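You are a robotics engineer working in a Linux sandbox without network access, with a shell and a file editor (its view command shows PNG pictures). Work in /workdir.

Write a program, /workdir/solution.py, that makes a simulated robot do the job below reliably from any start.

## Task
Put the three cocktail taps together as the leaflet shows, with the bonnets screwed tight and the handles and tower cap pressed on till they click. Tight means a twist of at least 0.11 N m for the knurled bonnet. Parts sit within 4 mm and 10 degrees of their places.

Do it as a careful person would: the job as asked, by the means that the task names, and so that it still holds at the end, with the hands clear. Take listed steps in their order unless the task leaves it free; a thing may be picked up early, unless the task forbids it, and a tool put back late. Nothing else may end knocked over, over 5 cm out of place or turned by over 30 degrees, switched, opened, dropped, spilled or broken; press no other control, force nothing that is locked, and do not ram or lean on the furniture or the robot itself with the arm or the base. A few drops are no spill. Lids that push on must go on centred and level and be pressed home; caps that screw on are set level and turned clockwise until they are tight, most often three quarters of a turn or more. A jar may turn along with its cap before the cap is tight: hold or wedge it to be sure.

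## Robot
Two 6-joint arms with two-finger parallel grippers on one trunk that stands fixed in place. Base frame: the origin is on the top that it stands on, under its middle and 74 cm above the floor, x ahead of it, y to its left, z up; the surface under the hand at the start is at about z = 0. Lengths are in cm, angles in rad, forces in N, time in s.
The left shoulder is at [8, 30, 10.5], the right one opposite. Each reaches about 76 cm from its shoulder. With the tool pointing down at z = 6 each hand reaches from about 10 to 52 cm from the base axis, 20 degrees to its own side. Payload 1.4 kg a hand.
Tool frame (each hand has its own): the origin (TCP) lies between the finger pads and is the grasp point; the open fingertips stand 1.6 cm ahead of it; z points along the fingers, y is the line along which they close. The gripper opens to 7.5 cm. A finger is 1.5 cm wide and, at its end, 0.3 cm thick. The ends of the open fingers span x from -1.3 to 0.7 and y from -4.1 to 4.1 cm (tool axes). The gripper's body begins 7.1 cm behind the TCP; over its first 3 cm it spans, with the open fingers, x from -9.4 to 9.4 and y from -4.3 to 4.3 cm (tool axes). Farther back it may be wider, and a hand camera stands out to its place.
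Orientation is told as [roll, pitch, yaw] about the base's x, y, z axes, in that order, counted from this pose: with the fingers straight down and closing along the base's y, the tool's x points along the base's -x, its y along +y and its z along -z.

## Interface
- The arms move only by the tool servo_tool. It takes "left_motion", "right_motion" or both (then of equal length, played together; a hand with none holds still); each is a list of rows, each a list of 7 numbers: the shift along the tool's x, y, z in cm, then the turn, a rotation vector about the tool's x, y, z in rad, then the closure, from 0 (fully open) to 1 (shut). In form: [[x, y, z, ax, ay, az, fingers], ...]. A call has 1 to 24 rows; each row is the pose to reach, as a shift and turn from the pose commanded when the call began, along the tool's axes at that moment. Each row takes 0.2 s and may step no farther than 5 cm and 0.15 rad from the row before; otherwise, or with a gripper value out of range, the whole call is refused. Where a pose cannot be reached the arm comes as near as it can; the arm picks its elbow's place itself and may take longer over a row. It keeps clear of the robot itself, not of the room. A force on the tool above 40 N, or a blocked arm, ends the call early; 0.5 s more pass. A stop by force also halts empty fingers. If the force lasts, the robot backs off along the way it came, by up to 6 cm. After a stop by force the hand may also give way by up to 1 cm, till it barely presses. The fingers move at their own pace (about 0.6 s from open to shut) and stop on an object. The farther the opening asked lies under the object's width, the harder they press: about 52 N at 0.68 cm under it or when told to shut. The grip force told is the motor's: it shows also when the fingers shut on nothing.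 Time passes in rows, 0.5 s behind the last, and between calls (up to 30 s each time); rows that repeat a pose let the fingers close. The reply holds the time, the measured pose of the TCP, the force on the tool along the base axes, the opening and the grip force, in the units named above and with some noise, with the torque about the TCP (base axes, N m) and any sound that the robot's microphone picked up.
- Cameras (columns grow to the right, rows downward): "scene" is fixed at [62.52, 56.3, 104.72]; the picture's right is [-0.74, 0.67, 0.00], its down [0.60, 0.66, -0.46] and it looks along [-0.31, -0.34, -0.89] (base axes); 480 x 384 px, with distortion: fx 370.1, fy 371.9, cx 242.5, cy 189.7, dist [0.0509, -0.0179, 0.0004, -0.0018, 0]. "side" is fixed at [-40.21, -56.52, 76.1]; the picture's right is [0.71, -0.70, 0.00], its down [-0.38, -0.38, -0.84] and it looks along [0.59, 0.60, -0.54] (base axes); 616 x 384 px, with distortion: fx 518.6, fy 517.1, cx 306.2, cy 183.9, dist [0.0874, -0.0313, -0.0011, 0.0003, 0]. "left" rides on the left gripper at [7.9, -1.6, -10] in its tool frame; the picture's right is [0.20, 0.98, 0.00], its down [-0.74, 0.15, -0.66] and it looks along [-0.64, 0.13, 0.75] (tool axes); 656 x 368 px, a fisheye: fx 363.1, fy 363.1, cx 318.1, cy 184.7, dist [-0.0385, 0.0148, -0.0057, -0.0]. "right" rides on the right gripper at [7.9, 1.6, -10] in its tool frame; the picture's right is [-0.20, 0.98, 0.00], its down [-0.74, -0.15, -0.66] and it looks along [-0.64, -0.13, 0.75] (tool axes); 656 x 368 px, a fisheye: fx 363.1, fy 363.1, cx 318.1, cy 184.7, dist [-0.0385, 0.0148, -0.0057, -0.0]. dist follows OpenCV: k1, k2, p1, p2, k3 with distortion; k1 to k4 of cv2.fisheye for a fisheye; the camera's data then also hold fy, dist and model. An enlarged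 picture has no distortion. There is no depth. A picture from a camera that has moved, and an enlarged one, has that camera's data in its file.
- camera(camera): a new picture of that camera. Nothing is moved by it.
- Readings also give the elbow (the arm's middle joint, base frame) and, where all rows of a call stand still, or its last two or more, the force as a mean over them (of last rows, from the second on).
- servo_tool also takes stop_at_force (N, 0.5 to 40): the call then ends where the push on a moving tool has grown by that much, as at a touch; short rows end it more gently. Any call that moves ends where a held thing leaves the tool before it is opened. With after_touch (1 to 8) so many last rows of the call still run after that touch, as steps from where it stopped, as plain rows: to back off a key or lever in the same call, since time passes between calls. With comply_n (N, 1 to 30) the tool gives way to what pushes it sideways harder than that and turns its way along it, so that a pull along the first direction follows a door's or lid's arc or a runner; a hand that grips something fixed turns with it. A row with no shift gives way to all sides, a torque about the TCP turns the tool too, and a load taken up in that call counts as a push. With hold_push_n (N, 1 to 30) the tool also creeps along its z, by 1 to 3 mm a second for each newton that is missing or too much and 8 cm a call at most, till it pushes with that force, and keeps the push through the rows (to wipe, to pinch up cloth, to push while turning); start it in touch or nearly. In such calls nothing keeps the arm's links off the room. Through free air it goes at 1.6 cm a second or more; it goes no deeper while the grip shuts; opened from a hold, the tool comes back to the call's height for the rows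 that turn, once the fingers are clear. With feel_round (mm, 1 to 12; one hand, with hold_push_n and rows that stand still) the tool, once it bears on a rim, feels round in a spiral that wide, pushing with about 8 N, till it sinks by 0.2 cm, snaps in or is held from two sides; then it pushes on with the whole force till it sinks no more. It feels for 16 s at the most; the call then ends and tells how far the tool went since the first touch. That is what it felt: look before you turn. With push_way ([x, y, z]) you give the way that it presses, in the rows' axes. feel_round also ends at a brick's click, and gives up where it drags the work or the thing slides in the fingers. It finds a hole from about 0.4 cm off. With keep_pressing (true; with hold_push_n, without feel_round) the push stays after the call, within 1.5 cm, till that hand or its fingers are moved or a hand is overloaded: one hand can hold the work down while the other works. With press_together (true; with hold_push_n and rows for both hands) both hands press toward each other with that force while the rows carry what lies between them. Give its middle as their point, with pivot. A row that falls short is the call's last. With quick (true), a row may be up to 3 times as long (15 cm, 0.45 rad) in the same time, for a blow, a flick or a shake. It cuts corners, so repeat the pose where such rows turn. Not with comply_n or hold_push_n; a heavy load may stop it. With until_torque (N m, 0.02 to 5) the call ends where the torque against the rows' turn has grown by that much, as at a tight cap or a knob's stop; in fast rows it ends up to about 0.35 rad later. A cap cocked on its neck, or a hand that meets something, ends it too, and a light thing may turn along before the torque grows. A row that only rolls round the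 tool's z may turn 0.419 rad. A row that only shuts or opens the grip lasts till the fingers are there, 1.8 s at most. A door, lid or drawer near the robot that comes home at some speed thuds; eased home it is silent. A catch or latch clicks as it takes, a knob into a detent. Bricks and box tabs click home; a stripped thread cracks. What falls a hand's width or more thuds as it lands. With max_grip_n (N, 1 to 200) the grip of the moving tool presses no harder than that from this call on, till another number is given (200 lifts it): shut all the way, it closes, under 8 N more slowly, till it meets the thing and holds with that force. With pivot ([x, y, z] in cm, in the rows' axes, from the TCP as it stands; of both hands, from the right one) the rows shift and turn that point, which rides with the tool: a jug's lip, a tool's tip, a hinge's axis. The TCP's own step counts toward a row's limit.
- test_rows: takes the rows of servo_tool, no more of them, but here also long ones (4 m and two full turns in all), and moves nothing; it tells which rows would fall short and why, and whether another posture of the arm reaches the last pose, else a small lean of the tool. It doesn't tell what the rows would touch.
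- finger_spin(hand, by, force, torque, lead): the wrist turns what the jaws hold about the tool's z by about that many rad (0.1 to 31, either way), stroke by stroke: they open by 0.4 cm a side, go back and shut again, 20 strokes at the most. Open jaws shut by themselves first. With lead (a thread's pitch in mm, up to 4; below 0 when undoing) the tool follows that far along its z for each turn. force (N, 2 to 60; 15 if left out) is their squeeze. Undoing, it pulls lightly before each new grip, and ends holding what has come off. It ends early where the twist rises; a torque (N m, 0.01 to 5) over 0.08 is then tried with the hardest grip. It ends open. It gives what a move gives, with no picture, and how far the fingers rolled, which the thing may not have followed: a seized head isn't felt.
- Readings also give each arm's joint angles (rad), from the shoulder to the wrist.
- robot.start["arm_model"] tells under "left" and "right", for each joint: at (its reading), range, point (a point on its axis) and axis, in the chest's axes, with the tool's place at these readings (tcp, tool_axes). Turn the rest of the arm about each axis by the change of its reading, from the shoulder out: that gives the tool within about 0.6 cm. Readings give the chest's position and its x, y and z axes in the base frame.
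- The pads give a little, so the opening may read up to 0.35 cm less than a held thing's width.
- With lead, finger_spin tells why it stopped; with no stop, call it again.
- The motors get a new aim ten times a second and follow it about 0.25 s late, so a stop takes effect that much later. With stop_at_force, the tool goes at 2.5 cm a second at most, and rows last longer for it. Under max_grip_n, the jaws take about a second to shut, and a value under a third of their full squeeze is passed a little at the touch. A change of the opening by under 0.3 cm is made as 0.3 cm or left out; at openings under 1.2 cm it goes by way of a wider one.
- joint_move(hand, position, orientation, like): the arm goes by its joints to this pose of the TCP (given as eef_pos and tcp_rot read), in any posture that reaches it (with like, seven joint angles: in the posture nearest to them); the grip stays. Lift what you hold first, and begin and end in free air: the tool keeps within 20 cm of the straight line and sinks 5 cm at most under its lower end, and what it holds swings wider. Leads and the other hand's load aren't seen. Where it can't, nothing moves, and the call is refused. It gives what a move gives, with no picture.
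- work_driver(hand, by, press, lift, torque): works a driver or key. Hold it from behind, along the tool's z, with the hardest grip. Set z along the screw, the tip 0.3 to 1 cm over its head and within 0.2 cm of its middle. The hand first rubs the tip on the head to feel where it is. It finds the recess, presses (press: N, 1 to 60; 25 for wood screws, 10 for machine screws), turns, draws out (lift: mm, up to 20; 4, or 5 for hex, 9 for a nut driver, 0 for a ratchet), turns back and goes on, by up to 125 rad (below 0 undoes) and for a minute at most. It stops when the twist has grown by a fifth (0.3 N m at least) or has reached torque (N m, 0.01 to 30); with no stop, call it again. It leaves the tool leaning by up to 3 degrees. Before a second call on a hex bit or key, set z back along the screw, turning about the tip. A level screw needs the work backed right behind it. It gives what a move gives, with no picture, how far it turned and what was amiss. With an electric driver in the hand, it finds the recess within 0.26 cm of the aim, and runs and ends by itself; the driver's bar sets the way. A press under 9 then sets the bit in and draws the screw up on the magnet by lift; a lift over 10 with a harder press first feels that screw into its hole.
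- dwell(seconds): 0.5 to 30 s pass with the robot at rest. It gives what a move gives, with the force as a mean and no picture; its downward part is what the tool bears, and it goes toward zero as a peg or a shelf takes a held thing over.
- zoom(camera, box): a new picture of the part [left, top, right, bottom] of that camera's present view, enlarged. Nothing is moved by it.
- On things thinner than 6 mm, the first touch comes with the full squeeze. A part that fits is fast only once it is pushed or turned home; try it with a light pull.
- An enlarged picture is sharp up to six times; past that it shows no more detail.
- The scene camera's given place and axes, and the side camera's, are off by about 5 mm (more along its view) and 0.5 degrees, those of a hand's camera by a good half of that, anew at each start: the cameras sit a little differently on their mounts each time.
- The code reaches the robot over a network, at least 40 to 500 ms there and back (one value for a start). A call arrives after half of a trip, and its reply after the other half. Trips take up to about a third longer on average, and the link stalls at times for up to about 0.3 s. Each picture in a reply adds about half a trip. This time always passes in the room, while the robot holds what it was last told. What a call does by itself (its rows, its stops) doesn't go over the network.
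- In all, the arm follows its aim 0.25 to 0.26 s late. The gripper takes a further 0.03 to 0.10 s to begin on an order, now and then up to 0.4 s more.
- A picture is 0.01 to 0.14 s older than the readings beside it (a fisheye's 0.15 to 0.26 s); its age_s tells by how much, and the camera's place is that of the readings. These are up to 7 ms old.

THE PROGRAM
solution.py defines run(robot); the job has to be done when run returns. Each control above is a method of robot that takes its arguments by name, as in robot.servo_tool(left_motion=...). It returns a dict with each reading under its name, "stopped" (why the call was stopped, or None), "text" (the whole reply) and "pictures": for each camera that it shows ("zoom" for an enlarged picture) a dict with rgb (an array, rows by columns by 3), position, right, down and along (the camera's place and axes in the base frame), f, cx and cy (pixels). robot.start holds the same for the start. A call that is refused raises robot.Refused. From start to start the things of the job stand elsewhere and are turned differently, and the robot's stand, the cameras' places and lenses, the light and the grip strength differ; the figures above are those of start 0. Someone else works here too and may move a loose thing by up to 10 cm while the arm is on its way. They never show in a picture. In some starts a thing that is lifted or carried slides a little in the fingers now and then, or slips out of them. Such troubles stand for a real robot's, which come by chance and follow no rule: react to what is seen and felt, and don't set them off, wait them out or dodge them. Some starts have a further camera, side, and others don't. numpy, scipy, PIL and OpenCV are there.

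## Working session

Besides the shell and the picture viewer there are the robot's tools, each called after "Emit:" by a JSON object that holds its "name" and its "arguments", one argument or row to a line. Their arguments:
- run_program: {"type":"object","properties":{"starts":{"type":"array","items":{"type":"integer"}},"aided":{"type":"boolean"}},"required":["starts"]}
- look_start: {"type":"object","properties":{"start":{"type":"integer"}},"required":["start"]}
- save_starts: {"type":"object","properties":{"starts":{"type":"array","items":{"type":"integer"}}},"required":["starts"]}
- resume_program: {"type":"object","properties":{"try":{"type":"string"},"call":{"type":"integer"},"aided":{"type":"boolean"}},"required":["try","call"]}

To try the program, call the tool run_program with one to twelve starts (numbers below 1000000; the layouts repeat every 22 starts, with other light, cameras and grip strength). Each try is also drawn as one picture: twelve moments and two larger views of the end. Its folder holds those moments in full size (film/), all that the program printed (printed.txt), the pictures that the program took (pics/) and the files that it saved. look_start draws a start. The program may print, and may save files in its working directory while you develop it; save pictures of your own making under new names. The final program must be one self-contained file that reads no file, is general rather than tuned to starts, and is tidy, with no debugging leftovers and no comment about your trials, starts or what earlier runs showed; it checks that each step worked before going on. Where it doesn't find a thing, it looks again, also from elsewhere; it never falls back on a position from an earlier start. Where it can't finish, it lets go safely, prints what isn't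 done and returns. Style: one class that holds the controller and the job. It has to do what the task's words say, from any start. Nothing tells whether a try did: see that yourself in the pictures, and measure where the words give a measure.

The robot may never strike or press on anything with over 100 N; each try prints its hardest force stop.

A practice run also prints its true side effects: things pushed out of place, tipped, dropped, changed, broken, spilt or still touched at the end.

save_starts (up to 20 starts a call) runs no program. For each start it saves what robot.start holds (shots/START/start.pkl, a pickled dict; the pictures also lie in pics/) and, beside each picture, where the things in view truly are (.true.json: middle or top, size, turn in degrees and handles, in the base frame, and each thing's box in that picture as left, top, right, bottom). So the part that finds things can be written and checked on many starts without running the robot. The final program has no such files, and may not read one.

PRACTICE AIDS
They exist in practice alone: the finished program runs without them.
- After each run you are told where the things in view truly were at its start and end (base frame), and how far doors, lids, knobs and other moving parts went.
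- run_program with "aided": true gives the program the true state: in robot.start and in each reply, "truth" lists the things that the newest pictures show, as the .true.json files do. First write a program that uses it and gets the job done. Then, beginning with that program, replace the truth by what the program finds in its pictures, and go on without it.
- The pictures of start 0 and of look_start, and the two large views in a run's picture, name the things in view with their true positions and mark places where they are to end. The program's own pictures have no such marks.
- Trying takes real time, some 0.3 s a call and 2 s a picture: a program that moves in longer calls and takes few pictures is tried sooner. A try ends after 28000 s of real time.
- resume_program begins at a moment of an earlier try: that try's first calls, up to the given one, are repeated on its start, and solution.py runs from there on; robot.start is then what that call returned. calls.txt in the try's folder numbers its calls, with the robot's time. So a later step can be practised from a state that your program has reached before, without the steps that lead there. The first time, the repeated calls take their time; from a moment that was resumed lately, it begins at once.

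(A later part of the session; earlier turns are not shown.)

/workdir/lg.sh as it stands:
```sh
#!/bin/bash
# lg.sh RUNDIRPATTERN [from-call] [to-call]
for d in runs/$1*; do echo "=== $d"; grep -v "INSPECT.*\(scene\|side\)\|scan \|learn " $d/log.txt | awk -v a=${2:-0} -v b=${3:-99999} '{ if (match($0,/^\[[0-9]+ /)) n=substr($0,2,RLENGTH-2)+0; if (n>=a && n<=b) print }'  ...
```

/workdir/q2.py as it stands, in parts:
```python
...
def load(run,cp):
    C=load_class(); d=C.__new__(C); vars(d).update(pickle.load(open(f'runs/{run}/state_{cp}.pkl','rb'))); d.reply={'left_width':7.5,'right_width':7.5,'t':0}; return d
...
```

Emit:
{"name": "run_program", "arguments": {
  "starts": [119,104,131,143],
  "aided": true
}}

```text
start 119: the program ran to its end; ended at 4681 s after 1878 calls; force stops 1, the hardest at 40 N; side effects: none; picture: runs/046_start119/film.png
truly, at the start (base frame, cm): drip tray middle [79.0, 12.0, 1.1], turned -178.0 degrees; drip grate middle [78.4, -2.8, 1.6], turned -163.0 degrees; negroni badge middle [24.2, -18.6, 4.7], turned 164.0 degrees; valve lever middle [32.3, -15.6, 2.8], turned 164.0 degrees; nylon bush middle [45.8, 19.6, 0.5], turned 176.0 degrees; spritz badge middle [17.4, -16.7, 4.7], turned 164.0 degrees; valve lever middle [25.6, -13.6, 2.8], turned 164.0 degrees; nylon bush middle [19.5, 6.8, 0.5], turned -147.0 degrees; mojito badge middle [30.9, -20.6, 4.7], turned 164.0 degrees; valve lever middle [18.9, -11.7, 2.8], turned 164.0 degrees; nylon bush middle [26.5, -1.7, 0.5], turned -144.0 degrees; tower cap middle [70.6, -17.1, 1.5], turned 176.0 degrees; knurled bonnet middle [21.7, -1.9, 1.1], turned -154.0 degrees; tap handle middle [29.4, -25.6, 5.5], turned 164.0 degrees; knurled bonnet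 middle [23.0, 15.6, 1.1], turned -168.0 degrees; tap handle middle [22.7, -23.6, 5.5], turned 164.0 degrees
truly, at the end (base frame, cm): drip tray middle [50.6, 2.7, 1.7], turned 179.0 degrees; drip grate middle [50.5, 2.6, 2.6], turned 179.0 degrees; negroni badge middle [58.3, -4.5, 21.9], turned 179.0 degrees; valve lever middle [33.6, -16.5, 2.8], turned 152.0 degrees; nylon bush middle [58.3, 0.7, 19.9], turned 107.0 degrees; spritz badge middle [50.5, -4.5, 21.9], turned 179.0 degrees; valve lever middle [58.3, 0.7, 20.1], turned -173.0 degrees; nylon bush middle [19.5, 6.8, 0.5], turned -147.0 degrees; mojito badge middle [42.7, -4.6, 21.9], turned 179.0 degrees; valve lever middle [22.9, 0.6, 2.3], turned 134.0 degrees; nylon bush middle [26.5, -1.7, 0.5], turned -144.0 degrees; tower cap middle [50.5, -9.3, 20.5], turned -174.0 degrees; knurled bonnet middle [58.3, 0.7, 19.7], turned -122.0 degrees; tap handle middle [31.2, -26.2, 5.5], turned 164.0 degrees; knurled bonnet middle [23.0, 15.6, 1.1], turned -168.0 degrees; tap handle middle [24.5, -24.2, 5.5], turned 164.0 degrees
405 the red does not go in
473 the red does not go in
475 the left arm stopped on its way: stopped in row 3 (left hand): the force on the tool passed its limit at 40 N (the readings are from after the stop); the commanded pose is now the measured one
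601 the fingers closed on 0.0 cm, not on 1.9 cm
838 the lever is not where it was
858 the lever does not show in the hand
868 the lever is not where it was
926 the left arm stopped on its way: left hand out of reach, approached as far as the arm can
1063 the lever was not found
1135 the left arm stopped on its way: left hand out of reach, approached as far as the arm can
1287 the lever was not found
1360 the left arm stopped on its way: left hand out of reach, approached as far as the arm can
1508 the lever was not found
1571 the left arm stopped on its way: left hand out of reach, approached as far as the arm can
1729 the lever was not found
1877 the lever was not found
1877 the lever could not be mounted
LEFT ['lever', 'lever', 'bush', 'bush', 'bonnet', 'bonnet', 'handle', 'handle']
calls 1878 real 5968

start 104: the program ran to its end; ended at 2486 s after 1059 calls; force stops 0; side effects: none; picture: runs/046_start104/film.png
truly, at the start (base frame, cm): drip tray middle [78.7, 13.3, 1.1], turned -154.0 degrees; drip grate middle [79.1, -5.4, 1.6], turned 164.0 degrees; negroni badge middle [24.8, -10.6, 4.7], turned 179.0 degrees; valve lever middle [31.9, -5.5, 2.8], turned 179.0 degrees; nylon bush middle [34.9, 9.5, 0.5], turned -148.0 degrees; spritz badge middle [17.8, -10.5, 4.7], turned 179.0 degrees; valve lever middle [24.9, -5.4, 2.8], turned 179.0 degrees; nylon bush middle [23.0, 15.2, 0.5], turned -180.0 degrees; mojito badge middle [31.8, -10.7, 4.7], turned 179.0 degrees; valve lever middle [17.9, -5.3, 2.8], turned 179.0 degrees; nylon bush middle [10.9, 3.7, 0.5], turned -156.0 degrees; tower cap middle [69.2, -17.3, 1.5], turned -177.0 degrees; knurled bonnet middle [39.7, 17.6, 1.1], turned 177.0 degrees; tap handle middle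 [31.8, -15.9, 5.5], turned 179.0 degrees; knurled bonnet middle [27.5, 18.4, 1.1], turned 174.0 degrees; tap handle middle [24.8, -15.8, 5.5], turned 179.0 degrees
truly, at the end (base frame, cm): drip tray middle [50.5, 2.6, 1.7], turned -180.0 degrees; drip grate middle [50.4, 2.7, 2.6], turned 180.0 degrees; negroni badge middle [58.3, -4.5, 21.9], turned -179.0 degrees; valve lever middle [58.3, 0.7, 20.1], turned -149.0 degrees; nylon bush middle [58.3, 0.7, 19.9], turned -135.0 degrees; spritz badge middle [50.5, -4.5, 21.9], turned 180.0 degrees; valve lever middle [50.5, 0.7, 20.1], turned -141.0 degrees; nylon bush middle [42.7, 0.7, 19.9], turned -157.0 degrees; mojito badge middle [42.7, -4.7, 21.9], turned 180.0 degrees; valve lever middle [42.7, 0.7, 20.1], turned -144.0 degrees; nylon bush middle [50.5, 0.7, 19.9], turned -76.0 degrees; tower cap middle [50.5, -9.3, 20.5], turned -158.0 degrees; knurled bonnet middle [58.3, 0.7, 19.7], turned 166.0 degrees; tap handle middle [42.7, 0.7, 25.0], turned -159.0 degrees; knurled bonnet middle [42.7, 0.7, 19.7], turned -177.0 degrees; tap handle middle [50.5, 0.7, 25.0], turned -139.0 degrees
347 a pose is out of the left arm's reach
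347 a pose is out of the left arm's reach
LEFT []
calls 1059 real 2769

start 131: the program ran to its end; ended at 1932 s after 873 calls; force stops 0; side effects: none; picture: runs/046_start131/film.png
truly, at the start (base frame, cm): drip tray middle [21.9, 43.3, 1.1], turned -85.0 degrees; drip grate middle [39.0, 38.1, 1.6], turned -97.0 degrees; negroni badge middle [40.3, -22.8, 4.7], turned -64.0 degrees; valve lever middle [32.6, -18.7, 2.8], turned -64.0 degrees; nylon bush middle [15.7, 3.3, 0.5], turned -61.0 degrees; spritz badge middle [43.3, -29.1, 4.7], turned -64.0 degrees; valve lever middle [35.6, -25.0, 2.8], turned -64.0 degrees; nylon bush middle [24.8, -18.0, 0.5], turned -121.0 degrees; mojito badge middle [37.2, -16.5, 4.7], turned -64.0 degrees; valve lever middle [38.6, -31.3, 2.8], turned -64.0 degrees; nylon bush middle [18.2, -21.3, 0.5], turned -126.0 degrees; tower cap middle [49.1, 28.4, 1.5], turned -99.0 degrees; knurled bonnet middle [12.5, -3.0, 1.1], turned -128.0 degrees; tap handle middle [41.9, -14.2, 5.5], turned -64.0 degrees; knurled bonnet middle [14.1, -13.8, 1.1], turned -115.0 degrees; tap handle middle [45.0, -20.5, 5.5], turned -64.0 degrees
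truly, at the end (base frame, cm): drip tray middle [27.4, 10.4, 1.7], turned 90.0 degrees; drip grate middle [27.5, 10.5, 2.6], turned -90.0 degrees; negroni badge middle [34.5, 18.3, 21.9], turned -92.0 degrees; valve lever middle [29.3, 18.3, 20.1], turned -37.0 degrees; nylon bush middle [29.3, 10.5, 19.9], turned -77.0 degrees; spritz badge middle [34.5, 10.5, 21.9], turned -88.0 degrees; valve lever middle [29.3, 2.7, 20.1], turned -15.0 degrees; nylon bush middle [29.3, 18.3, 19.9], turned -120.0 degrees; mojito badge middle [34.5, 2.7, 21.9], turned -89.0 degrees; valve lever middle [29.3, 10.6, 20.1], turned 1.0 degrees; nylon bush middle [29.3, 2.7, 19.9], turned -95.0 degrees; tower cap middle [39.3, 10.5, 20.5], turned -128.0 degrees; knurled bonnet middle [29.3, 10.5, 19.7], turned -177.0 degrees; tap handle middle [29.3, 18.3, 25.0], turned -70.0 degrees; knurled bonnet middle [29.3, 18.3, 19.7], turned -65.0 degrees; tap handle middle [29.3, 10.6, 25.0], turned -19.0 degrees
291 no free way for the right arm
831 a pose is out of the right arm's reach
831 a pose is out of the right arm's reach
LEFT []
calls 873 real 2078

start 143: the program ran to its end; ended at 1807 s after 828 calls; force stops 0; side effects: none; picture: runs/046_start143/film.png
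truly, at the start (base frame, cm): drip tray middle [24.8, 40.0, 1.1], turned -79.0 degrees; drip grate middle [37.9, 38.0, 1.6], turned -89.0 degrees; negroni badge middle [36.5, -20.6, 4.7], turned -100.0 degrees; valve lever middle [32.6, -12.8, 2.8], turned -100.0 degrees; nylon bush middle [12.0, 0.6, 0.5], turned -78.0 degrees; spritz badge middle [35.3, -27.5, 4.7], turned -100.0 degrees; valve lever middle [31.4, -19.7, 2.8], turned -100.0 degrees; nylon bush middle [20.2, -20.5, 0.5], turned -99.0 degrees; mojito badge middle [37.7, -13.7, 4.7], turned -100.0 degrees; valve lever middle [30.2, -26.6, 2.8], turned -100.0 degrees; nylon bush middle [14.5, -24.0, 0.5], turned -87.0 degrees; tower cap middle [47.7, 33.0, 1.5], turned -85.0 degrees; knurled bonnet middle [17.4, -9.6, 1.1], turned -74.0 degrees; tap handle middle [42.8, -14.5, 5.5], turned -100.0 degrees; knurled bonnet middle [10.3, -9.0, 1.1], turned -98.0 degrees; tap handle middle [41.6, -21.4, 5.5], turned -100.0 degrees
truly, at the end (base frame, cm): drip tray middle [27.4, 10.5, 1.7], turned -90.0 degrees; drip grate middle [27.6, 10.6, 2.6], turned -90.0 degrees; negroni badge middle [34.5, 18.3, 21.9], turned -89.0 degrees; nylon bush middle [29.3, 18.3, 19.9], turned -7.0 degrees; spritz badge middle [34.4, 10.5, 21.9], turned -89.0 degrees; valve lever middle [29.3, 10.5, 20.1], turned -56.0 degrees; nylon bush middle [29.3, 10.5, 19.9], turned -130.0 degrees; mojito badge middle [34.5, 2.7, 21.9], turned -91.0 degrees; valve lever middle [29.3, 2.7, 20.1], turned -38.0 degrees; nylon bush middle [29.3, 2.7, 19.9], turned -7.0 degrees; tower cap middle [39.3, 10.5, 20.5], turned -115.0 degrees; knurled bonnet middle [29.3, 18.3, 19.7], turned -22.0 degrees; tap handle middle [29.3,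 18.3, 25.0], turned -99.0 degrees; knurled bonnet middle [29.3, 10.5, 19.7], turned -178.0 degrees; tap handle middle [29.3, 2.7, 25.0], turned -49.0 degrees; knurled bonnet middle [29.3, 2.7, 19.7], turned 9.0 degrees
292 the fingers closed on 0.0 cm, not on 1.9 cm
LEFT []
calls 828 real 1907
```

```bash
cd /workdir && W=200 ./lg.sh 046_start119 355 500
```

```text
=== runs/046_start119
[355 900s] measure_grip match 0.79 236 moved mm [-0. -0.3 -0. ] deg [-1.4 0.1 -0.1]
[357 903s] sight_place match 0.73 89 moved mm [0.6 -0.5 -0.1] deg [-0. -0. 0.2]
[357 903s] CROSS red left hand [58.13 -5.8 23.68] z [1. 0.01] true [58.5, -4.1, 23.7] [20.4, 27.0] -179.0 1
[362 910s] approach off mm [0.7 -0.5 -0.8] deg [-0.2 0. -0.1] F [2.2, -1.1, 0.3] T [0.02, 0.05, 0.06] w 4.84 32.2
[363 912s] low off mm [1.1 0.4 13.6] deg [3.4 -1.3 -1.1] F [4.2, -0.8, 5.5] T [-0.02, 0.02, -0.07] w 4.84 32.6
[363 912s] true [58.3, -4.4, 23.2] [19.7, 26.7] -180.0 5
[365 920s] low off mm [0.8 0.9 10.8] deg [2.5 -0.8 -0.3] F [-4.3, 0.6, 8.8] T [-0.05, -0.1, 0.01] w 4.84 33.0
[365 920s] true [58.4, -4.3, 23.2] [19.8, 26.6] -179.0 5
[366 920s] measure_grip match 0.83 160 moved mm [0.9 -0.3 1.2] deg [0.1 0.4 2.1]
[368 923s] measure_grip match 0.83 165 moved mm [0. -0.6 -0.3] deg [-3. -0.6 -0.5]
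[370 926s] sight_place match 0.73 101 moved mm [4.6 0.7 -0.5] deg [0. 0.1 -1. ]
[370 926s] CROSS red left hand [57.82 -5.31 23.2 ] z [1. 0.02] true [58.3, -4.1, 23.3] [20.0, 26.6] -180.0 1
[373 931s] approach off mm [0.3 -0.4 0.7] deg [0.3 -0. -0.2] F [-4.9, 1.3, -1.8] T [0.0, -0.03, -0.01] w 4.84 32.1
[374 934s] low off mm [1.7 -0.6 14. ] deg [3.8 -1.3 -1.5] F [2.2, -0.9, 7.1] T [0.06, 0.05, -0.04] w 4.84 32.6
[374 934s] true [58.4, -4.4, 23.2] [19.6, 26.8] 177.0 9
[376 941s] low off mm [1.4 0.5 10.9] deg [2.5 -1. -0.6] F [-4.9, 2.1, 10.5] T [-0.05, -0.12, 0.01] w 4.84 32.4
[376 941s] true [58.5, -4.4, 23.2] [19.6, 26.8] 178.0 8
[377 941s] measure_grip match 0.8 176 moved mm [-1.1 0.2 -1.1] deg [-0.3 0.6 -0.9]
[379 944s] measure_grip match 0.78 182 moved mm [0.2 0.1 0.3] deg [-0.1 0.3 -0.8]
[381 947s] sight_place match 0.75 92 moved mm [1.8 -1.7 0.1] deg [0.3 0.2 0.1]
[381 947s] CROSS red left hand [58.21 -5.53 23.03] z [1. 0.04] true [58.6, -4.4, 23.2] [19.8, 26.6] -178.0 3
[386 954s] approach off mm [0.3 0.4 -2.1] deg [0.1 -0. -0. ] F [4.8, -2.1, 1.4] T [-0.02, 0.03, 0.04] w 4.84 32.3
[387 957s] low off mm [0.3 0.9 15.1] deg [3.1 -1. -0.3] F [2.4, -1.7, 5.6] T [-0.03, 0.1, -0.04] w 4.84 32.4
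[387 957s] true [58.2, -5.2, 23.3] [19.8, 26.9] -179.0 8
[389 965s] low off mm [0.5 1.2 12.3] deg [2.7 -1. -0.4] F [-3.3, 1.5, 9.7] T [-0.02, 0.07, -0.01] w 4.84 32.0
[389 965s] true [58.3, -5.2, 23.3] [19.8, 26.9] -179.0 8
[390 965s] measure_grip match 0.61 131 moved mm [0.9 -0.7 0.2] deg [0.2 -4.6 -5. ]
[392 968s] measure_grip match 0.67 179 moved mm [-1.9 -2.1 -2.2] deg [-14.8 5.7 3. ]
[393 968s] measure_grip match 0.68 178 moved mm [-0.2 0.1 -0.1] deg [0.6 0.2 -0.1]
[395 973s] sight_place match 0.74 81 moved mm [-3.9 1.1 -0. ] deg [0.3 -0.1 0.2]
[395 973s] CROSS red left hand [57.35 -6.27 22.98] z [1. 0.04] true [57.8, -5.1, 23.3] [19.5, 27.2] -179.0 16
[400 980s] approach off mm [-0.1 -0.8 -1. ] deg [-0.4 -0.1 0.1] F [2.3, -0.4, -0.2] T [0.03, 0.01, -0.02] w 4.84 32.6
[401 983s] low off mm [0.9 0.6 13. ] deg [2.5 -0.8 -0.5] F [0.3, 0.5, 4.9] T [0.03, 0.09, 0.0] w 4.84 32.4
[401 983s] true [58.5, -4.2, 23.3] [19.4, 27.3] -177.0 22
[403 991s] low off mm [0.5 0.4 10.2] deg [3.2 -0.8 -0.1] F [2.4, -1.8, 7.3] T [-0.02, -0.06, 0.0] w 4.84 32.4
[403 991s] true [58.4, -4.4, 23.2] [19.2, 27.1] -177.0 23
[404 991s] measure_grip match 0.72 204 moved mm [0.4 -0.8 1.1] deg [0.2 0.3 2.6]
[405 993s] SETBACK the red does not go in true [58.3, -4.5, 23.1] [19.3, 26.9] -178.0 16
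[405 993s] checkpoint setback 1271
[405 993s] carry red 4 4 top 22.2 tilt 3.82 cpu 0.0
[407 994s] measure_grip match 0.71 378 moved mm [0.6 3. 2.5] deg [18.6 -0.3 -0.3]
[408 994s] measure_grip match 0.7 379 moved mm [-0.1 -0. -0.1] deg [-0.1 0. 0. ]
[410 1000s] sight_place match 0.75 81 moved mm [1.9 0.7 0.7] deg [-0.3 -0.3 -0.5]
[410 1000s] CROSS red left hand [57.87 -5.66 23.85] z [1. 0.02] true [58.2, -4.5, 24.0] [20.8, 27.3] 180.0 0
[415 1007s] approach off mm [0.6 -0.2 1.6] deg [0.4 -0. -0.1] F [-3.0, 1.3, -1.8] T [-0.04, -0.02, 0.02] w 4.84 32.8
[416 1010s] low off mm [0.2 -2.2 11.3] deg [2.6 -1.1 -1.2] F [1.5, 1.4, 5.8] T [0.06, 0.0, 0.04] w 4.84 32.1
[416 1010s] true [58.2, -4.4, 23.0] [19.6, 26.4] 178.0 4
[418 1016s] low off mm [-0. -0.3 0.2] deg [-0.8 0.1 0.2] F [-0.5, 0.5, 3.1] T [0.06, 0.06, -0.01] w 4.84 32.6
[418 1016s] true [58.4, -4.5, 21.9] [18.6, 25.1] 180.0 0
[419 1016s] measure_grip match 0.69 110 moved mm [-2.9 0.2 -1.9] deg [-0.2 3.8 -2.7]
[420 1016s] measure_grip match 0.78 109 moved mm [-3.3 0.1 -3.7] deg [-0.2 0.5 -2.6]
[422 1021s] measure_grip match 0.66 220 moved mm [2.2 -1. 2.2] deg [-10.1 -2. 1.3]
[423 1021s] measure_grip match 0.69 198 moved mm [0.3 0.8 0.2] deg [5.4 -0.9 -0.2]
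[425 1025s] sight_place match 0.68 74 moved mm [-1.4 -0.4 -0.4] deg [0.1 0.2 -0.4]
[425 1025s] CROSS red left hand [58.1 -5.87 23.8 ] z [0.99 0.1 ] true [58.5, -4.7, 24.2] [20.7, 27.6] -176.0 5
[428 1030s] approach off mm [0.2 -0.2 -0.5] deg [-0.1 0. -0.2] F [-3.5, 1.0, -1.0] T [0.0, 0.01, 0.08] w 4.84 31.6
[429 1032s] low off mm [0.6 0. 11.7] deg [2.7 -0.9 -0.3] F [1.6, -0.1, 4.1] T [0.02, 0.07, -0.03] w 4.84 32.2
[429 1032s] true [58.4, -4.8, 23.3] [19.8, 26.9] -176.0 8
[431 1040s] low off mm [0.1 1.7 9.7] deg [2.1 -0.9 0.2] F [-0.8, -0.5, 9.1] T [-0.04, 0.04, 0.04] w 4.84 31.9
[431 1040s] true [58.5, -5.0, 23.3] [19.8, 26.9] -176.0 8
[432 1040s] measure_grip match 0.69 70 moved mm [0.1 -0.1 -0.2] deg [0. 0.3 -0.8]
[434 1043s] measure_grip match 0.74 180 moved mm [-4. -0. -2.8] deg [-3. 3. 1.8]
[435 1043s] measure_grip match 0.75 186 moved mm [-3.1 0.2 -2.7] deg [-1.9 1.7 0.4]
[437 1048s] sight_place match 0.7 58 moved mm [0.7 -2. -1.2] deg [-0.3 -0.7 0.4]
[437 1048s] CROSS red left hand [57.94 -5.66 23.14] z [1. 0.05] true [58.1, -5.1, 24.0] [20.5, 27.6] -178.0 8
[442 1055s] approach off mm [-0.3 -0.8 -1. ] deg [-0.2 0.2 -0. ] F [2.9, 6.9, 3.1] T [1.07, 0.35, 0.24] w 4.84 32.2
[443 1057s] > {'stop_at_force': 10} ['stopped in row 5 (left hand): FORCE']
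[443 1057s] low off mm [-2.5 -0.2 17.6] deg [0.2 -0.2 0. ] F [1.2, 2.5, 0.8] T [0.3, 0.06, 0.06] w 4.84 32.3
[443 1057s] true [58.2, -4.7, 24.2] [20.6, 27.9] -176.0 12
[445 1064s] > {'stop_at_force': 10} ['stopped in row 5 (left hand): FORCE']
[445 1064s] low off mm [-4. 0.9 11.8] deg [0.6 -0.1 -0.1] F [-1.3, 2.1, -0.3] T [0.17, -0.06, -0.01] w 4.84 33.0
[445 1064s] true [58.3, -4.6, 23.6] [20.0, 27.3] -176.0 13
[446 1064s] measure_grip match 0.0 0 moved mm [2.9 -2.5 -13.4] deg [-0. 0. 0.]
[448 1067s] measure_grip match 0.67 163 moved mm [-0.5 -0.5 -2. ] deg [-3.9 -0.2 -3.4]
[450 1070s] sight_place match 0.72 48 moved mm [2.1 -0.6 2.1] deg [-0. 0.2 0.2]
[450 1070s] CROSS red left hand [58.12 -5.43 23.55] z [0.99 0.11] true [58.3, -5.1, 24.7] [21.0, 28.5] -173.0 14
[455 1077s] approach off mm [-1.1 -0.2 -1.5] deg [-0.9 0.1 -0. ] F [-9.8, 22.9, 5.7] T [2.76, 0.84, 0.86] w 4.84 32.4
[456 1079s] > {'stop_at_force': 10} ['stopped in row 8 (left hand): FORCE']
[456 1079s] low off mm [-6.5 0.6 19.3] deg [-0.9 -0.5 -0.2] F [-1.0, 6.1, 2.7] T [0.84, 0.1, 0.13] w 4.84 32.3
[456 1079s] true [58.3, -4.9, 24.8] [21.1, 28.6] -173.0 15
[458 1087s] > {'stop_at_force': 10} ['stopped in row 5 (left hand): FORCE']
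[458 1087s] low off mm [-7.2 1.3 18.7] deg [-0.4 -0.3 0.1] F [-1.1, 4.5, 2.5] T [0.57, 0.07, 0.1] w 4.84 32.4
[458 1087s] true [58.3, -4.9, 24.8] [21.0, 28.5] -172.0 15
[459 1087s] measure_grip match 0.5 138 moved mm [-0. -0.7 -0.2] deg [0.5 -4.8 -1.1]
[461 1089s] measure_grip match 0.66 125 moved mm [3.8 -3.2 4.2] deg [0.6 -2.4 -5. ]
[462 1089s] measure_grip match 0.73 121 moved mm [2.7 -0.4 4.6] deg [-0.5 2. 2.4]
[464 1094s] sight_place match 0.72 81 moved mm [0.7 0.9 0.3] deg [0.3 0.2 -0.2]
[464 1094s] CROSS red left hand [57.69 -5.98 24.03] z [0.99 0.17] true [58.2, -5.1, 24.5] [20.8, 28.3] -171.0 14
[467 1098s] approach off mm [-0.3 -0.2 0.1] deg [0.1 0. 0. ] F [-1.4, 0.8, -0.7] T [-0.01, 0.02, -0.01] w 4.84 32.4
[468 1101s] low off mm [0.6 1. 10.9] deg [2.3 -0.9 0. ] F [-0.7, 0.3, 3.6] T [0.03, 0.06, 0.01] w 4.84 32.4
[468 1101s] true [58.3, -4.9, 23.3] [19.5, 27.2] -170.0 16
[470 1108s] low off mm [0.1 1.4 9.4] deg [2.1 -0.6 0.1] F [0.5, -0.7, 6.7] T [-0.03, 0.04, 0.01] w 4.84 32.3
[470 1108s] true [58.4, -4.8, 23.3] [19.5, 27.2] -170.0 16
[471 1108s] measure_grip match 0.58 161 moved mm [2.8 0.1 4.2] deg [0.1 -3.5 1.5]
[472 1108s] measure_grip match 0.63 151 moved mm [2.2 0. 0.5] deg [0.6 -4.7 -0. ]
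[473 1112s] SETBACK the red does not go in true [58.4, -4.8, 23.3] [19.7, 27.0] -171.0 11
[473 1112s] checkpoint setback 1433
[473 1112s] carry red 41 141 top 23.36 tilt 7.43 cpu 5.6
[475 1124s] > {} ['stopped in row 3 (left hand): the force on the tool passed its limit at 40 N (the readings are from after the stop); the commanded pose is now the measured one']
[475 1124s] SETBACK the left arm stopped on its way: stopped in row 3 (left hand): the force on the tool passed its limit at 40 N (the readings are from after the stop); the commanded pose is now the 
[475 1124s] checkpoint setback 1452
[475 1124s] carry red 37 122 top 25.07 tilt 1.69 cpu 4.8
[477 1134s] measure_grip match 0.7 387 moved mm [-3.4 2.8 1. ] deg [13.6 8.4 6.8]
[478 1134s] measure_grip match 0.71 380 moved mm [-0. -0. -0.] deg [0. 0. 0.]
[480 1139s] sight_place match 0.76 68 moved mm [-2.4 1.9 -1.2] deg [-0.1 0.1 0.1]
[480 1139s] CROSS red left hand [57.81 -6.09 24.1 ] z [1. -0.] true [58.1, -4.9, 24.3] [21.0, 27.6] 179.0 1
[482 1142s] approach off mm [0.1 0.3 0.1] deg [-0.3 -0.1 0. ] F [2.7, -1.0, 0.5] T [0.03, 0.01, 0.01] w 4.84 32.0
[483 1144s] low off mm [-0.6 -1.7 1.7] deg [0.1 -0.2 -0.3] F [2.5, 0.0, 1.2] T [0.02, 0.1, -0.01] w 4.84 32.1
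[483 1144s] true [58.2, -4.4, 21.9] [18.6, 25.1] 179.0 1
[484 1144s] measure_grip match 0.69 104 moved mm [-0.3 -0.1 0.3] deg [0. 2.8 -2.1]
[484 1144s] release off mm [-0.9 -1.4 -0.5] deg [0.1 2.6 -2.5] F [2.5, 0.0, 1.2] T [0.02, 0.1, -0.01] w 4.84 32.1
[484 1144s] true [58.2, -4.4, 21.9] [18.6, 25.1] 179.0 1
[487 1148s] sight_place match 0.7 124 moved mm [0. -0.5 1.2] deg [0.1 0. 0.2]
[488 1148s] sight_on_tower match 0.84 139 moved mm [-1.5 -0.3 -1.7] deg [0.1 0.8 -0.3]
[488 1148s] SEEN red True [-4.98 7.78 18.43] [0.1 0.8 -0.3] tilt 0.83 true [58.3, -4.5, 21.9] [18.6, 25.1] 179.0 0
[488 1148s] checkpoint done red 1493
[488 1148s] STEP orange [-4.79 0. 18.6 ]
[488 1148s] fetch orange left tilt 50.0 w 5.0 [0. 0. 0.]
[491 1158s] INSPECT orange left sure match 0.81 paint 1.0 share 0.84 own 0.61 n 197 at [7.42 -33.32 1.6 ] -15.35 tilt 0.27
[494 1164s] approach off mm [-0.1 0.1 -0.1] deg [-0.2 0.2 0.1] F [0.9, 0.3, 1.9] T [-0.01, -0.01, -0.03] w 6.36 0.1
[496 1169s] lifted off mm [0. 0. 0.] deg [0. -0. 0.] F [-0.9, -1.3, -1.8] T [-0.07, 0.01, -0.04] w 4.84 33.7
[496 1169s] carry orange 67 70 top 22.2 tilt 1.04 cpu 1.2
[498 1174s] measure_grip match 0.81 227 moved mm [1.1 -0.8 0.2] deg [-1.5 -3.7 -2.6]
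[500 1177s] sight_place match 0.73 325 moved mm [1.2 -0. 2.2] deg [0.3 -0.5 0. ]
[500 1177s] CROSS orange left hand [42.11 -5.7 23.74] z [0.72 0.03] true [42.4, -4.4, 23.8] [20.4, 27.1] -179.0 4
```

View /workdir/runs/046_start119/film.png

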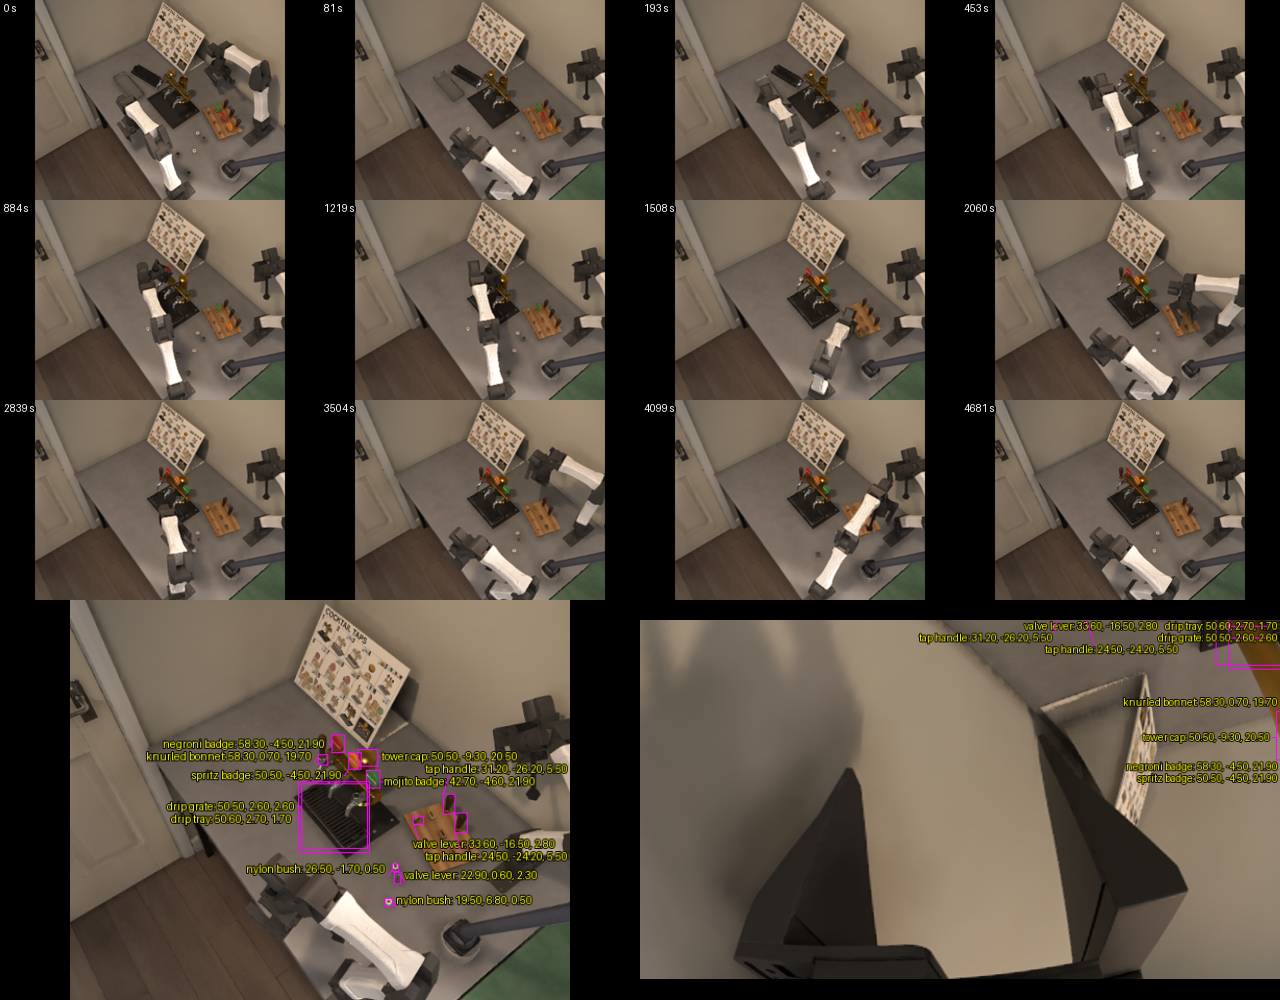

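```bash
cd /workdir && W=200 ./lg.sh 046_start119 500 990 | grep -v "  push\|stroke\|low off\|true \[.*\]$" | cut -c1-190 | grep -n "" | sed -n '1,400p' | cut -d: -f2- | grep -v "sight_place\|measure_grip\|approach off\|lifted off\|CROSS\|checkpoint\|release off" | head -150
```

```text
=== runs/046_start119
[506 1187s] true [42.7, -4.6, 21.9] [18.6, 25.2] -178.0 3
[507 1187s] true [42.7, -4.6, 21.9] [18.6, 25.2] -178.0 3
[509 1191s] fetch orange left tilt 70.0 w 5.0 [0. 0. 0.]
[512 1194s] sight_on_tower match 0.86 147 moved mm [1. -0.2 -0.6] deg [0.7 3.2 0.1]
[512 1194s] SEEN orange True [-4.87 -7.77 18.54] [0.7 3.2 0.1] tilt 3.29 true [42.7, -4.6, 21.9] [18.6, 25.1] -179.0 3
[518 1206s] carry orange 26 27 top 23.77 tilt 3.03 cpu 0.5
[528 1221s] true [50.5, -4.5, 21.9] [18.6, 25.2] 179.0 1
[529 1221s] true [50.5, -4.5, 21.9] [18.6, 25.2] 179.0 1
[533 1226s] sight_on_tower match 0.86 128 moved mm [-1.1 -0.4 -0.4] deg [0.4 0.1 -0. ]
[533 1226s] SEEN orange True [-4.91 -0.01 18.56] [0.4 0.1 -0. ] tilt 0.42 true [50.5, -4.5, 21.9] [18.6, 25.1] 179.0 0
[533 1226s] STEP green [-4.79 -7.8 18.6 ]
[533 1226s] fetch green left tilt 55.0 w 5.0 [0. 0. 0.]
[535 1232s] INSPECT green left sure match 0.85 paint 1.0 share 0.76 own 0.68 n 169 at [11.25 -19.88 1.46] -15.12 tilt 0.31
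[540 1242s] carry green 33 36 top 23.28 tilt 0.52 cpu 0.7
[550 1260s] true [42.8, -4.6, 22.0] [18.7, 25.3] 178.0 2
[551 1260s] true [42.8, -4.6, 22.0] [18.7, 25.3] 178.0 2
[555 1264s] sight_on_tower match 0.86 149 moved mm [0.7 0.4 0.1] deg [0.7 2.1 -0.1]
[555 1264s] SEEN green True [-4.84 -7.72 18.62] [0.7 2.1 -0.1] tilt 2.2 true [42.7, -4.6, 21.9] [18.6, 25.1] 179.0 3
[555 1264s] STEP lever [-10.03 7.8 17.8 ]
[555 1264s] fetch lever left tilt 55.0 w 0.8 [0. 0. 0.]
[558 1273s] INSPECT lever left sure match 0.73 paint 0.0 share 0.75 own 0.64 n 176 at [4.3 -25.03 0.63] 34.03 tilt 0.1
[563 1284s] carry lever 66 91 top 24.44 tilt 1.38 cpu 2.1
[573 1304s] true [58.4, 0.7, 20.1] [17.8, 22.4] -172.0 2
[574 1304s] true [58.4, 0.7, 20.1] [17.8, 22.4] -172.0 2
[578 1308s] sight_on_tower match 0.82 105 moved mm [0.3 0.2 0.3] deg [-0.6 0.5 -0. ]
[578 1308s] SEEN lever True [-10.02 7.79 17.83] [-0.2 0.8 60. ] tilt 0.78 true [58.3, 0.7, 20.1] [17.8, 22.4] -172.0 0
[578 1308s] STEP bush [-10.03 7.8 19.4 ]
[578 1308s] fetch bush left tilt 30.0 w 1.9 [0. 0. 0.]
[581 1330s] INSPECT bush left sure match 0.75 paint 0.95 share 1.0 own 0.7 n 276 at [-29.35 -4.91 0.17] 80.0 tilt 0.43
[586 1341s] carry bush 64 93 top 8.62 tilt 1.14 cpu 2.4
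[593 1357s] true [33.0, -18.4, 1.9] [1.4, 2.4] 90.0 0
[593 1357s] true [33.0, -18.4, 1.9] [1.4, 2.4] 90.0 0
[595 1360s] fetch bush left tilt 55.0 w 1.9 [0. 0. 0.]
[597 1378s] INSPECT bush left sure match 0.71 paint 0.55 share 0.64 own 0.5 n 163 at [9.66 -17.38 1.48] 24.03 tilt 1.0
[601 1388s] > {'max_grip_n': 25} ['stopped in row 3 (left hand): the held thing left the tool; the commanded pose is now the measured one']
[601 1388s] SETBACK the fingers closed on 0.0 cm, not on 1.9 cm true [33.9, -18.0, 1.9] [1.4, 2.4] 92.0 0
[603 1391s] FIND bush
[608 1406s] INSPECT bush right sure match 0.71 paint 1.0 share 1.0 own 0.65 n 270 at [8.93 -16.78 1.63] 24.03 tilt 0.53
[608 1406s] FOUND bush 12 [33.33 -19.44 2.13] tilt 0.53 true [33.9, -18.0, 1.9] [1.4, 2.4] 92.0 0
[608 1406s] fetch bush left tilt 55.0 w 1.9 [0. 0. 0.]
[612 1431s] INSPECT bush left sure match 0.7 paint 0.76 share 0.68 own 0.54 n 183 at [8.52 -17.04 1.57] 34.03 tilt 0.39
[619 1445s] carry bush 53 62 top 28.03 tilt 3.12 cpu 2.0
[630 1466s] true [58.4, 0.7, 19.9] [19.4, 20.4] 126.0 0
[631 1466s] true [58.4, 0.7, 19.9] [19.4, 20.4] 126.0 0
[635 1469s] sight_on_tower match 0.65 188 moved mm [-0.2 0. 0.2] deg [-0.2 0.3 -0. ]
[635 1469s] SEEN bush True [-10.06 7.8 19.42] [-0. 0.3 60. ] tilt 0.32 true [58.3, 0.7, 19.9] [19.4, 20.4] 126.0 0
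[635 1469s] STEP bonnet [-10.03 7.8 19.1 ]
[635 1469s] fetch bonnet left tilt 30.0 w 2.9 [0. 0. 0.]
[638 1494s] INSPECT bonnet left sure match 0.69 paint 1.0 share 1.0 own 0.67 n 294 at [-7.36 -29.06 0.16] 20.0 tilt 0.49
[645 1508s] carry bonnet 67 67 top 8.64 tilt 0.95 cpu 1.0
[651 1519s] > {'stop_at_force': 8} ['stopped in row 4 (left hand): FORCE']
[651 1519s] true [33.0, -18.4, 2.5] [1.4, 3.7] -180.0 1
[651 1519s] true [33.0, -18.4, 2.5] [1.4, 3.7] -180.0 1
[653 1522s] fetch bonnet left tilt 56.0 w 2.9 [0. 0. 0.]
[655 1536s] INSPECT bonnet left sure match 0.61 paint 1.0 share 0.77 own 0.48 n 221 at [9.33 -17.68 1.55] 24.03 tilt 0.5
[662 1550s] carry bonnet 52 63 top 28.27 tilt 3.88 cpu 2.7
[672 1571s] true [58.5, 0.5, 20.5] [19.3, 21.7] -130.0 4
[673 1571s] true [58.5, 0.5, 20.5] [19.3, 21.7] -130.0 4
[677 1575s] sight_on_tower match 0.59 209 moved mm [1.1 2.1 -0.8] deg [0.6 -0.3 -0. ]
[677 1575s] SEEN bonnet True [-9.91 8.02 19.02] [0.3 -0.6 60. ] tilt 0.64 true [58.3, 0.7, 20.2] [19.1, 21.3] -122.0 0
[788 1844s] > {'hold_push_n': 3, 'until_torque': 0.15} ['stopped in row 4 (left hand): the torque grew by the amount asked; the commanded pose is now the measured one']
[794 1855s] > {'hold_push_n': 3, 'until_torque': 0.15} ['stopped in row 7 (left hand): the torque grew by the amount asked; the commanded pose is now the measured one']
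[799 1865s] > {'hold_push_n': 3, 'until_torque': 0.15} ['stopped in row 3 (left hand): the torque grew by the amount asked; the commanded pose is now the measured one']
[805 1872s] sight_on_tower match 0.63 209 moved mm [0.1 1.7 -0.1] deg [-0.1 0.6 -0. ]
[805 1872s] SEEN bonnet True [-10.03 7.97 18.59] [-0.1 0.6 -0. ] tilt 0.61 true [58.3, 0.7, 19.7] [18.6, 20.8] -122.0 0
[805 1872s] STEP handle [-10.03 7.8 20.9 ]
[805 1872s] fetch handle left tilt 65.0 w 2.36 [0. 0. 0.]
[808 1882s] INSPECT handle left sure match 0.79 paint 0.76 share 1.0 own 0.65 n 233 at [12.82 -33.26 1.74] 14.03 tilt 0.22
[813 1893s] carry handle 64 76 top 27.8 tilt 2.1 cpu 2.4
[820 1910s] true [31.0, -25.9, 5.5] [1.4, 9.6] 164.0 0
[821 1910s] true [31.0, -25.9, 5.5] [1.4, 9.6] 164.0 0
[825 1914s] sight_on_tower match 0.81 206 moved mm [-0.2 0.3 1.4] deg [0.1 -0.2 0. ]
[825 1914s] SEEN handle True [-10.04 7.84 21.04] [-0. -0.2 60. ] tilt 0.23 true [31.0, -25.9, 5.5] [1.4, 9.6] 164.0 0
[825 1914s] prod left [-9.98 7.88 30.28] z [0.49 0.85 -0.17]
[831 1924s] push [-10.68 6.64 29.77] [0.49 0.85 -0.18] [-0.3, 1.2, 4.2] true [31.0, -25.9, 5.5] [1.4, 9.6] 164.0 0
[832 1926s] push [-10.63 6.65 29.34] [0.49 0.85 -0.18] [0.8, -0.2, 11.1] true [31.0, -25.9, 5.5] [1.4, 9.6] 164.0 0
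[833 1927s] > {} ['heard: snap']
[833 1927s] push [-10.78 6.5 28.77] [0.49 0.85 -0.19] [-0.1, 0.3, 15.2] true [31.0, -25.9, 5.5] [1.4, 9.6] 164.0 0
[834 1930s] push [-10.69 6.62 30.21] [0.49 0.85 -0.17] [0.3, -1.1, 1.3] true [31.0, -25.9, 5.5] [1.4, 9.6] 164.0 0
[835 1932s] pressed true [31.0, -25.9, 5.5] [1.4, 9.6] 164.0 0
[835 1932s] STEP lever [-10.03 0. 17.8 ]
[835 1932s] fetch lever left tilt 45.0 w 0.8 [0. 0. 0.]
[838 1940s] INSPECT lever left no match 0.2 paint 0.0 share 0.73 own 0.17 n 160 at [7.03 -17.23 0.26] 24.03 tilt 0.09
[838 1940s] SETBACK the lever is not where it was true [33.3, -16.3, 2.8] [0.4, 5.3] 153.0 21
[838 1940s] FIND lever
[842 1952s] INSPECT lever right no match 0.25 paint 0.0 share 0.84 own 0.25 n 198 at [7.45 -18.04 0.55] 24.03 tilt 0.25
[844 1957s] SCAN 844 right lever 3
[845 1957s] INSPECT lever right sure match 0.73 paint 0.0 share 0.85 own 0.72 n 176 at [3.02 -30.19 0.78] 0.0 tilt 0.46
[847 1969s] INSPECT lever right sure match 0.63 paint 0.0 share 0.85 own 0.6 n 211 at [2.73 -30.24 0.71] 0.0 tilt 0.95
[847 1969s] FOUND lever 31 [19.9 -13.24 3.01] tilt 0.95 true [20.3, -12.1, 2.8] [0.5, 5.1] 164.0 0
[847 1969s] fetch lever left tilt 45.0 w 0.8 [0. 0. 0.]
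[850 1980s] INSPECT lever left sure match 0.46 paint 0.0 share 0.57 own 0.16 n 124 at [2.84 -30.72 0.01] 74.03 tilt 0.28
[856 1992s] carry lever 54 68 top 22.66 tilt 0.8 cpu 1.2
[858 1998s] SETBACK the lever does not show in the hand true [50.8, 0.5, 24.4] [22.1, 26.7] 154.0 1
[858 1998s] carry lever 76 83 top 22.85 tilt 0.47 cpu 2.1
[860 2009s] true [22.9, 0.7, 2.6] [0.3, 5.0] 134.0 1
[860 2009s] true [22.9, 0.7, 2.6] [0.3, 5.0] 134.0 1
[862 2012s] FIND lever
[865 2019s] INSPECT lever left sure match 0.64 paint 0.0 share 1.0 own 0.59 n 258 at [-9.92 -27.68 0.04] 40.0 tilt 0.15
[865 2019s] FOUND lever 6 [22.49 -0.57 2.34] tilt 0.15 true [22.9, 0.6, 2.3] [0.0, 4.6] 134.0 0
[865 2019s] fetch lever left tilt 45.0 w 0.8 [0. 0. 0.]
[868 2027s] INSPECT lever left no match 0.2 paint 0.0 share 0.75 own 0.16 n 162 at [3.83 -29.23 0.42] 20.01 tilt 0.89
[868 2027s] SETBACK the lever is not where it was true [33.6, -16.5, 2.8] [0.4, 5.3] 152.0 20
[868 2027s] FIND lever
[871 2036s] SCAN 871 right lever 3
[872 2036s] INSPECT lever right no match 0.49 paint 0.0 share 1.0 own 0.5 n 243 at [3.1 -29.88 2.16] 0.07 tilt 4.31
[873 2036s] INSPECT lever right no match 0.32 paint 0.0 share 0.67 own 0.21 n 189 at [12.7 -15.6 3.09] -103.34 tilt 105.74
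[874 2036s] INSPECT lever right no match 0.19 paint 0.0 share 0.61 own 0.19 n 158 at [4.64 -23.17 -0. ] 0.04 tilt 3.6
[876 2050s] SCAN 876 right lever 3
[877 2050s] INSPECT lever right no match 0.53 paint 0.0 share 0.15 own 0.39 n 39 at [-2.28 -22.62 0.63] -103.3 tilt 85.36
[878 2050s] INSPECT lever right no match 0.57 paint 0.0 share 0.13 own 0.2 n 31 at [-3.7 -26.68 0.11] 0.2 tilt 28.19
[879 2050s] INSPECT lever right no match 0.31 paint 0.0 share 0.65 own 0.29 n 151 at [5.21 -13.46 1.01] 179.15 tilt 91.32
[880 2050s] SCAN 880 scene lever 3
[884 2050s] SCAN 884 side lever 3
[888 2050s] SCAN 888 scene lever 3
[892 2050s] SCAN 892 side lever 3
[895 2090s] INSPECT lever right no match 0.23 paint 0.0 share 0.93 own 0.22 n 159 at [-7.22 -24.6 0.54] -0.36 tilt 26.36
[897 2093s] SCAN 897 right lever 3
[898 2093s] INSPECT lever right no match 0.35 paint 0.0 share 0.87 own 0.33 n 196 at [-7.45 -24.42 0.71] 0.02 tilt 29.43
[899 2093s] INSPECT lever right no match 0.5 paint 0.0 share 1.0 own 0.49 n 236 at [3.15 -29.9 1.74] -0.0 tilt 2.33
[900 2093s] INSPECT lever right no match 0.45 paint 0.0 share 0.99 own 0.45 n 267 at [5.02 -23.34 2.32] -0.64 tilt 15.4
[902 2106s] SCAN 902 right lever 3
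[903 2106s] INSPECT lever right no match 0.49 paint 0.0 share 0.3 own 0.33 n 80 at [11.81 -4.64 0.97] -145.24 tilt 95.49
[904 2106s] INSPECT lever right no match 0.26 paint 0.0 share 0.62 own 0.25 n 143 at [5.39 -23.3 1.47] -0.04 tilt 25.45
[905 2106s] INSPECT lever right no match 0.32 paint 0.0 share 0.49 own 0.3 n 132 at [16.93 -19.28 2.55] -1.58 tilt 28.17
[909 2124s] SCAN 909 left lever 3
[910 2124s] INSPECT lever left no match 0.36 paint 0.0 share 1.0 own 0.35 n 234 at [-16.49 -31.06 0.68] -1.31 tilt 26.99
[911 2124s] INSPECT lever left no match 0.3 paint 0.0 share 0.61 own 0.27 n 136 at [-7.44 -23.67 1. ] -118.82 tilt 97.05
[912 2124s] INSPECT lever left no match 0.35 paint 0.0 share 0.84 own 0.1 n 159 at [-17.34 -12.85 0.68] -3.72 tilt 86.67
[914 2134s] SCAN 914 left lever 3
[915 2134s] INSPECT lever left no match 0.57 paint 0.0 share 0.13 own 0.28 n 31 at [-23.45 0.91 -0.06] -0.19 tilt 25.43
[916 2134s] INSPECT lever left no match 0.36 paint 0.0 share 0.22 own 0.3 n 56 at [-21.56 -18.35 0.47] 0.34 tilt 22.62
[917 2134s] INSPECT lever left no match 0.0 paint 0.0 share 0.0 own 0.0 n 0 at [-1.9 -4. 0.6] 0.0 tilt 0.0
[920 2153s] SCAN 920 right lever 3
[921 2153s] INSPECT lever right no match 0.49 paint 0.0 share 1.0 own 0.4 n 150 at [7.1 -15.21 2.75] -86.56 tilt 93.66
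[922 2153s] INSPECT lever right no match 0.35 paint 0.0 share 0.89 own 0.23 n 62 at [18.37 -40.83 0.76] 96.29 tilt 94.44
[923 2153s] INSPECT lever right no match 0.56 paint 0.0 share 0.89 own 0.31 n 112 at [6.94 -16.73 0.91] -0.14 tilt 9.09
[926 2174s] > {} ['left hand out of reach, approached as far as the arm can: row 1 (row 1: the arm would meet the other arm; short by 1.2 cm and 0.017 rad)']
[926 2174s] NOTFOUND lever 195 [19.9 -13.24 3.01] tilt 0.95 true [33.6, -16.5, 2.8] [0.4, 5.3] 152.0 20
[926 2174s] SETBACK the left arm stopped on its way: left hand out of reach, approached as far as the arm can true [33.6, -16.5, 2.8] [0.4, 5.3] 152.0 20
[926 2174s] FIND lever
[928 2176s] SCAN 928 left lever 3
[929 2176s] INSPECT lever left no match 0.45 paint 0.0 share 0.48 own 0.44 n 125 at [-5.36 -31.65 2.29] 4.22 tilt 94.43
[930 2176s] INSPECT lever left no match 0.0 paint 0.0 share 0.0 own 0.0 n 0 at [-6.93 -30.4 0.73] -4.0 tilt 85.72
[931 2176s] INSPECT lever left no match 0.4 paint 0.0 share 1.0 own 0.4 n 248 at [3.29 -30.11 2.14] 0.13 tilt 5.51
[933 2188s] SCAN 933 left lever 3
[934 2188s] INSPECT lever left no match 0.34 paint 0.0 share 0.77 own 0.21 n 175 at [11.79 -19.26 1.46] 0.11 tilt 24.17
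[935 2188s] INSPECT lever left no match 0.33 paint 0.0 share 0.42 own 0.26 n 99 at [21.59 -24.71 1.07] 80.01 tilt 94.8
[936 2188s] INSPECT lever left no match 0.48 paint 0.0 share 0.05 own 0.0 n 12 at [1.14 -32.3 2.12] 0.04 tilt 28.46
```

```bash
cd /workdir && cat > q5.py <<'EOF'
import pickle,sys
L=pickle.load(open('runs/'+sys.argv[1]+'/log.pkl','rb')); name=sys.argv[2]; last=None
for n,nm,kw,r in L['log']:
    T=sorted([(tuple(t['centre']),t['yaw'],t['tilt']) for t in (r.get('truth') or []) if name in t['name'] and t['centre'][2]<float(sys.argv[3])])
    if T and T!=last:
        print(n,nm,T, 'L',r.get('left_eef_pos'),r.get('left_wrist_force'),'R',r.get('right_eef_pos')); last=T
EOF
python3 q5.py 046_start119 handle 5.6 | head -20
```

```text
1 servo_tool [((22.7, -23.6, 5.5), 164.0, 0), ((29.4, -25.6, 5.5), 164.0, 0)] L [24.1, 36.52, 24.11] [0.0, 1.0, -0.3] R [39.83, -29.8, 13.1]
495 servo_tool [((22.7, -23.6, 5.5), 164.0, 0), ((29.5, -25.6, 5.5), 164.0, 0)] L [16.41, -17.17, 6.44] [0.1, 0.0, 2.7] R [24.1, -36.65, 24.34]
562 servo_tool [((22.8, -23.6, 5.5), 164.0, 0), ((29.5, -25.5, 5.5), 164.0, 0)] L [24.17, -13.67, 5.05] [-0.5, 0.0, -0.1] R [24.1, -36.65, 24.34]
600 servo_tool [((22.8, -23.5, 5.5), 164.0, 0), ((29.6, -25.4, 5.5), 164.0, 0)] L [32.28, -19.18, 5.26] [0.3, -0.4, 4.1] R [24.1, -36.65, 24.34]
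601 servo_tool [((24.0, -23.5, 5.5), 166.0, 0), ((30.7, -25.2, 5.5), 166.0, 0)] L [32.26, -19.54, 5.76] [0.1, 0.0, 0.5] R [24.1, -36.65, 24.34]
614 servo_tool [((24.0, -23.6, 5.5), 166.0, 0), ((30.7, -25.3, 5.5), 166.0, 0)] L [32.29, -17.72, 5.2] [-1.0, 0.2, 2.0] R [23.93, -36.48, 24.19]
615 servo_tool [((24.0, -23.8, 5.5), 165.0, 0), ((30.7, -25.5, 5.5), 166.0, 0)] L [32.28, -17.83, 4.74] [0.0, 0.9, 2.4] R [23.93, -36.48, 24.19]
661 servo_tool [((24.3, -24.1, 5.5), 165.0, 0), ((31.0, -26.0, 5.5), 164.0, 0)] L [31.78, -18.17, 5.05] [-1.1, 2.6, 0.2] R [23.97, -36.49, 24.24]
813 servo_tool [((24.3, -24.0, 5.5), 164.0, 0), ((31.0, -25.9, 5.5), 164.0, 0)] L [16.16, -21.76, 12.91] [0.4, 0.3, -2.2] R [23.98, -36.49, 24.24]
855 servo_tool [((24.5, -24.2, 5.5), 164.0, 0), ((31.2, -26.2, 5.5), 164.0, 0)] L [18.1, -12.94, 3.92] [-0.2, 1.9, -0.6] R [24.33, -36.64, 24.26]
```

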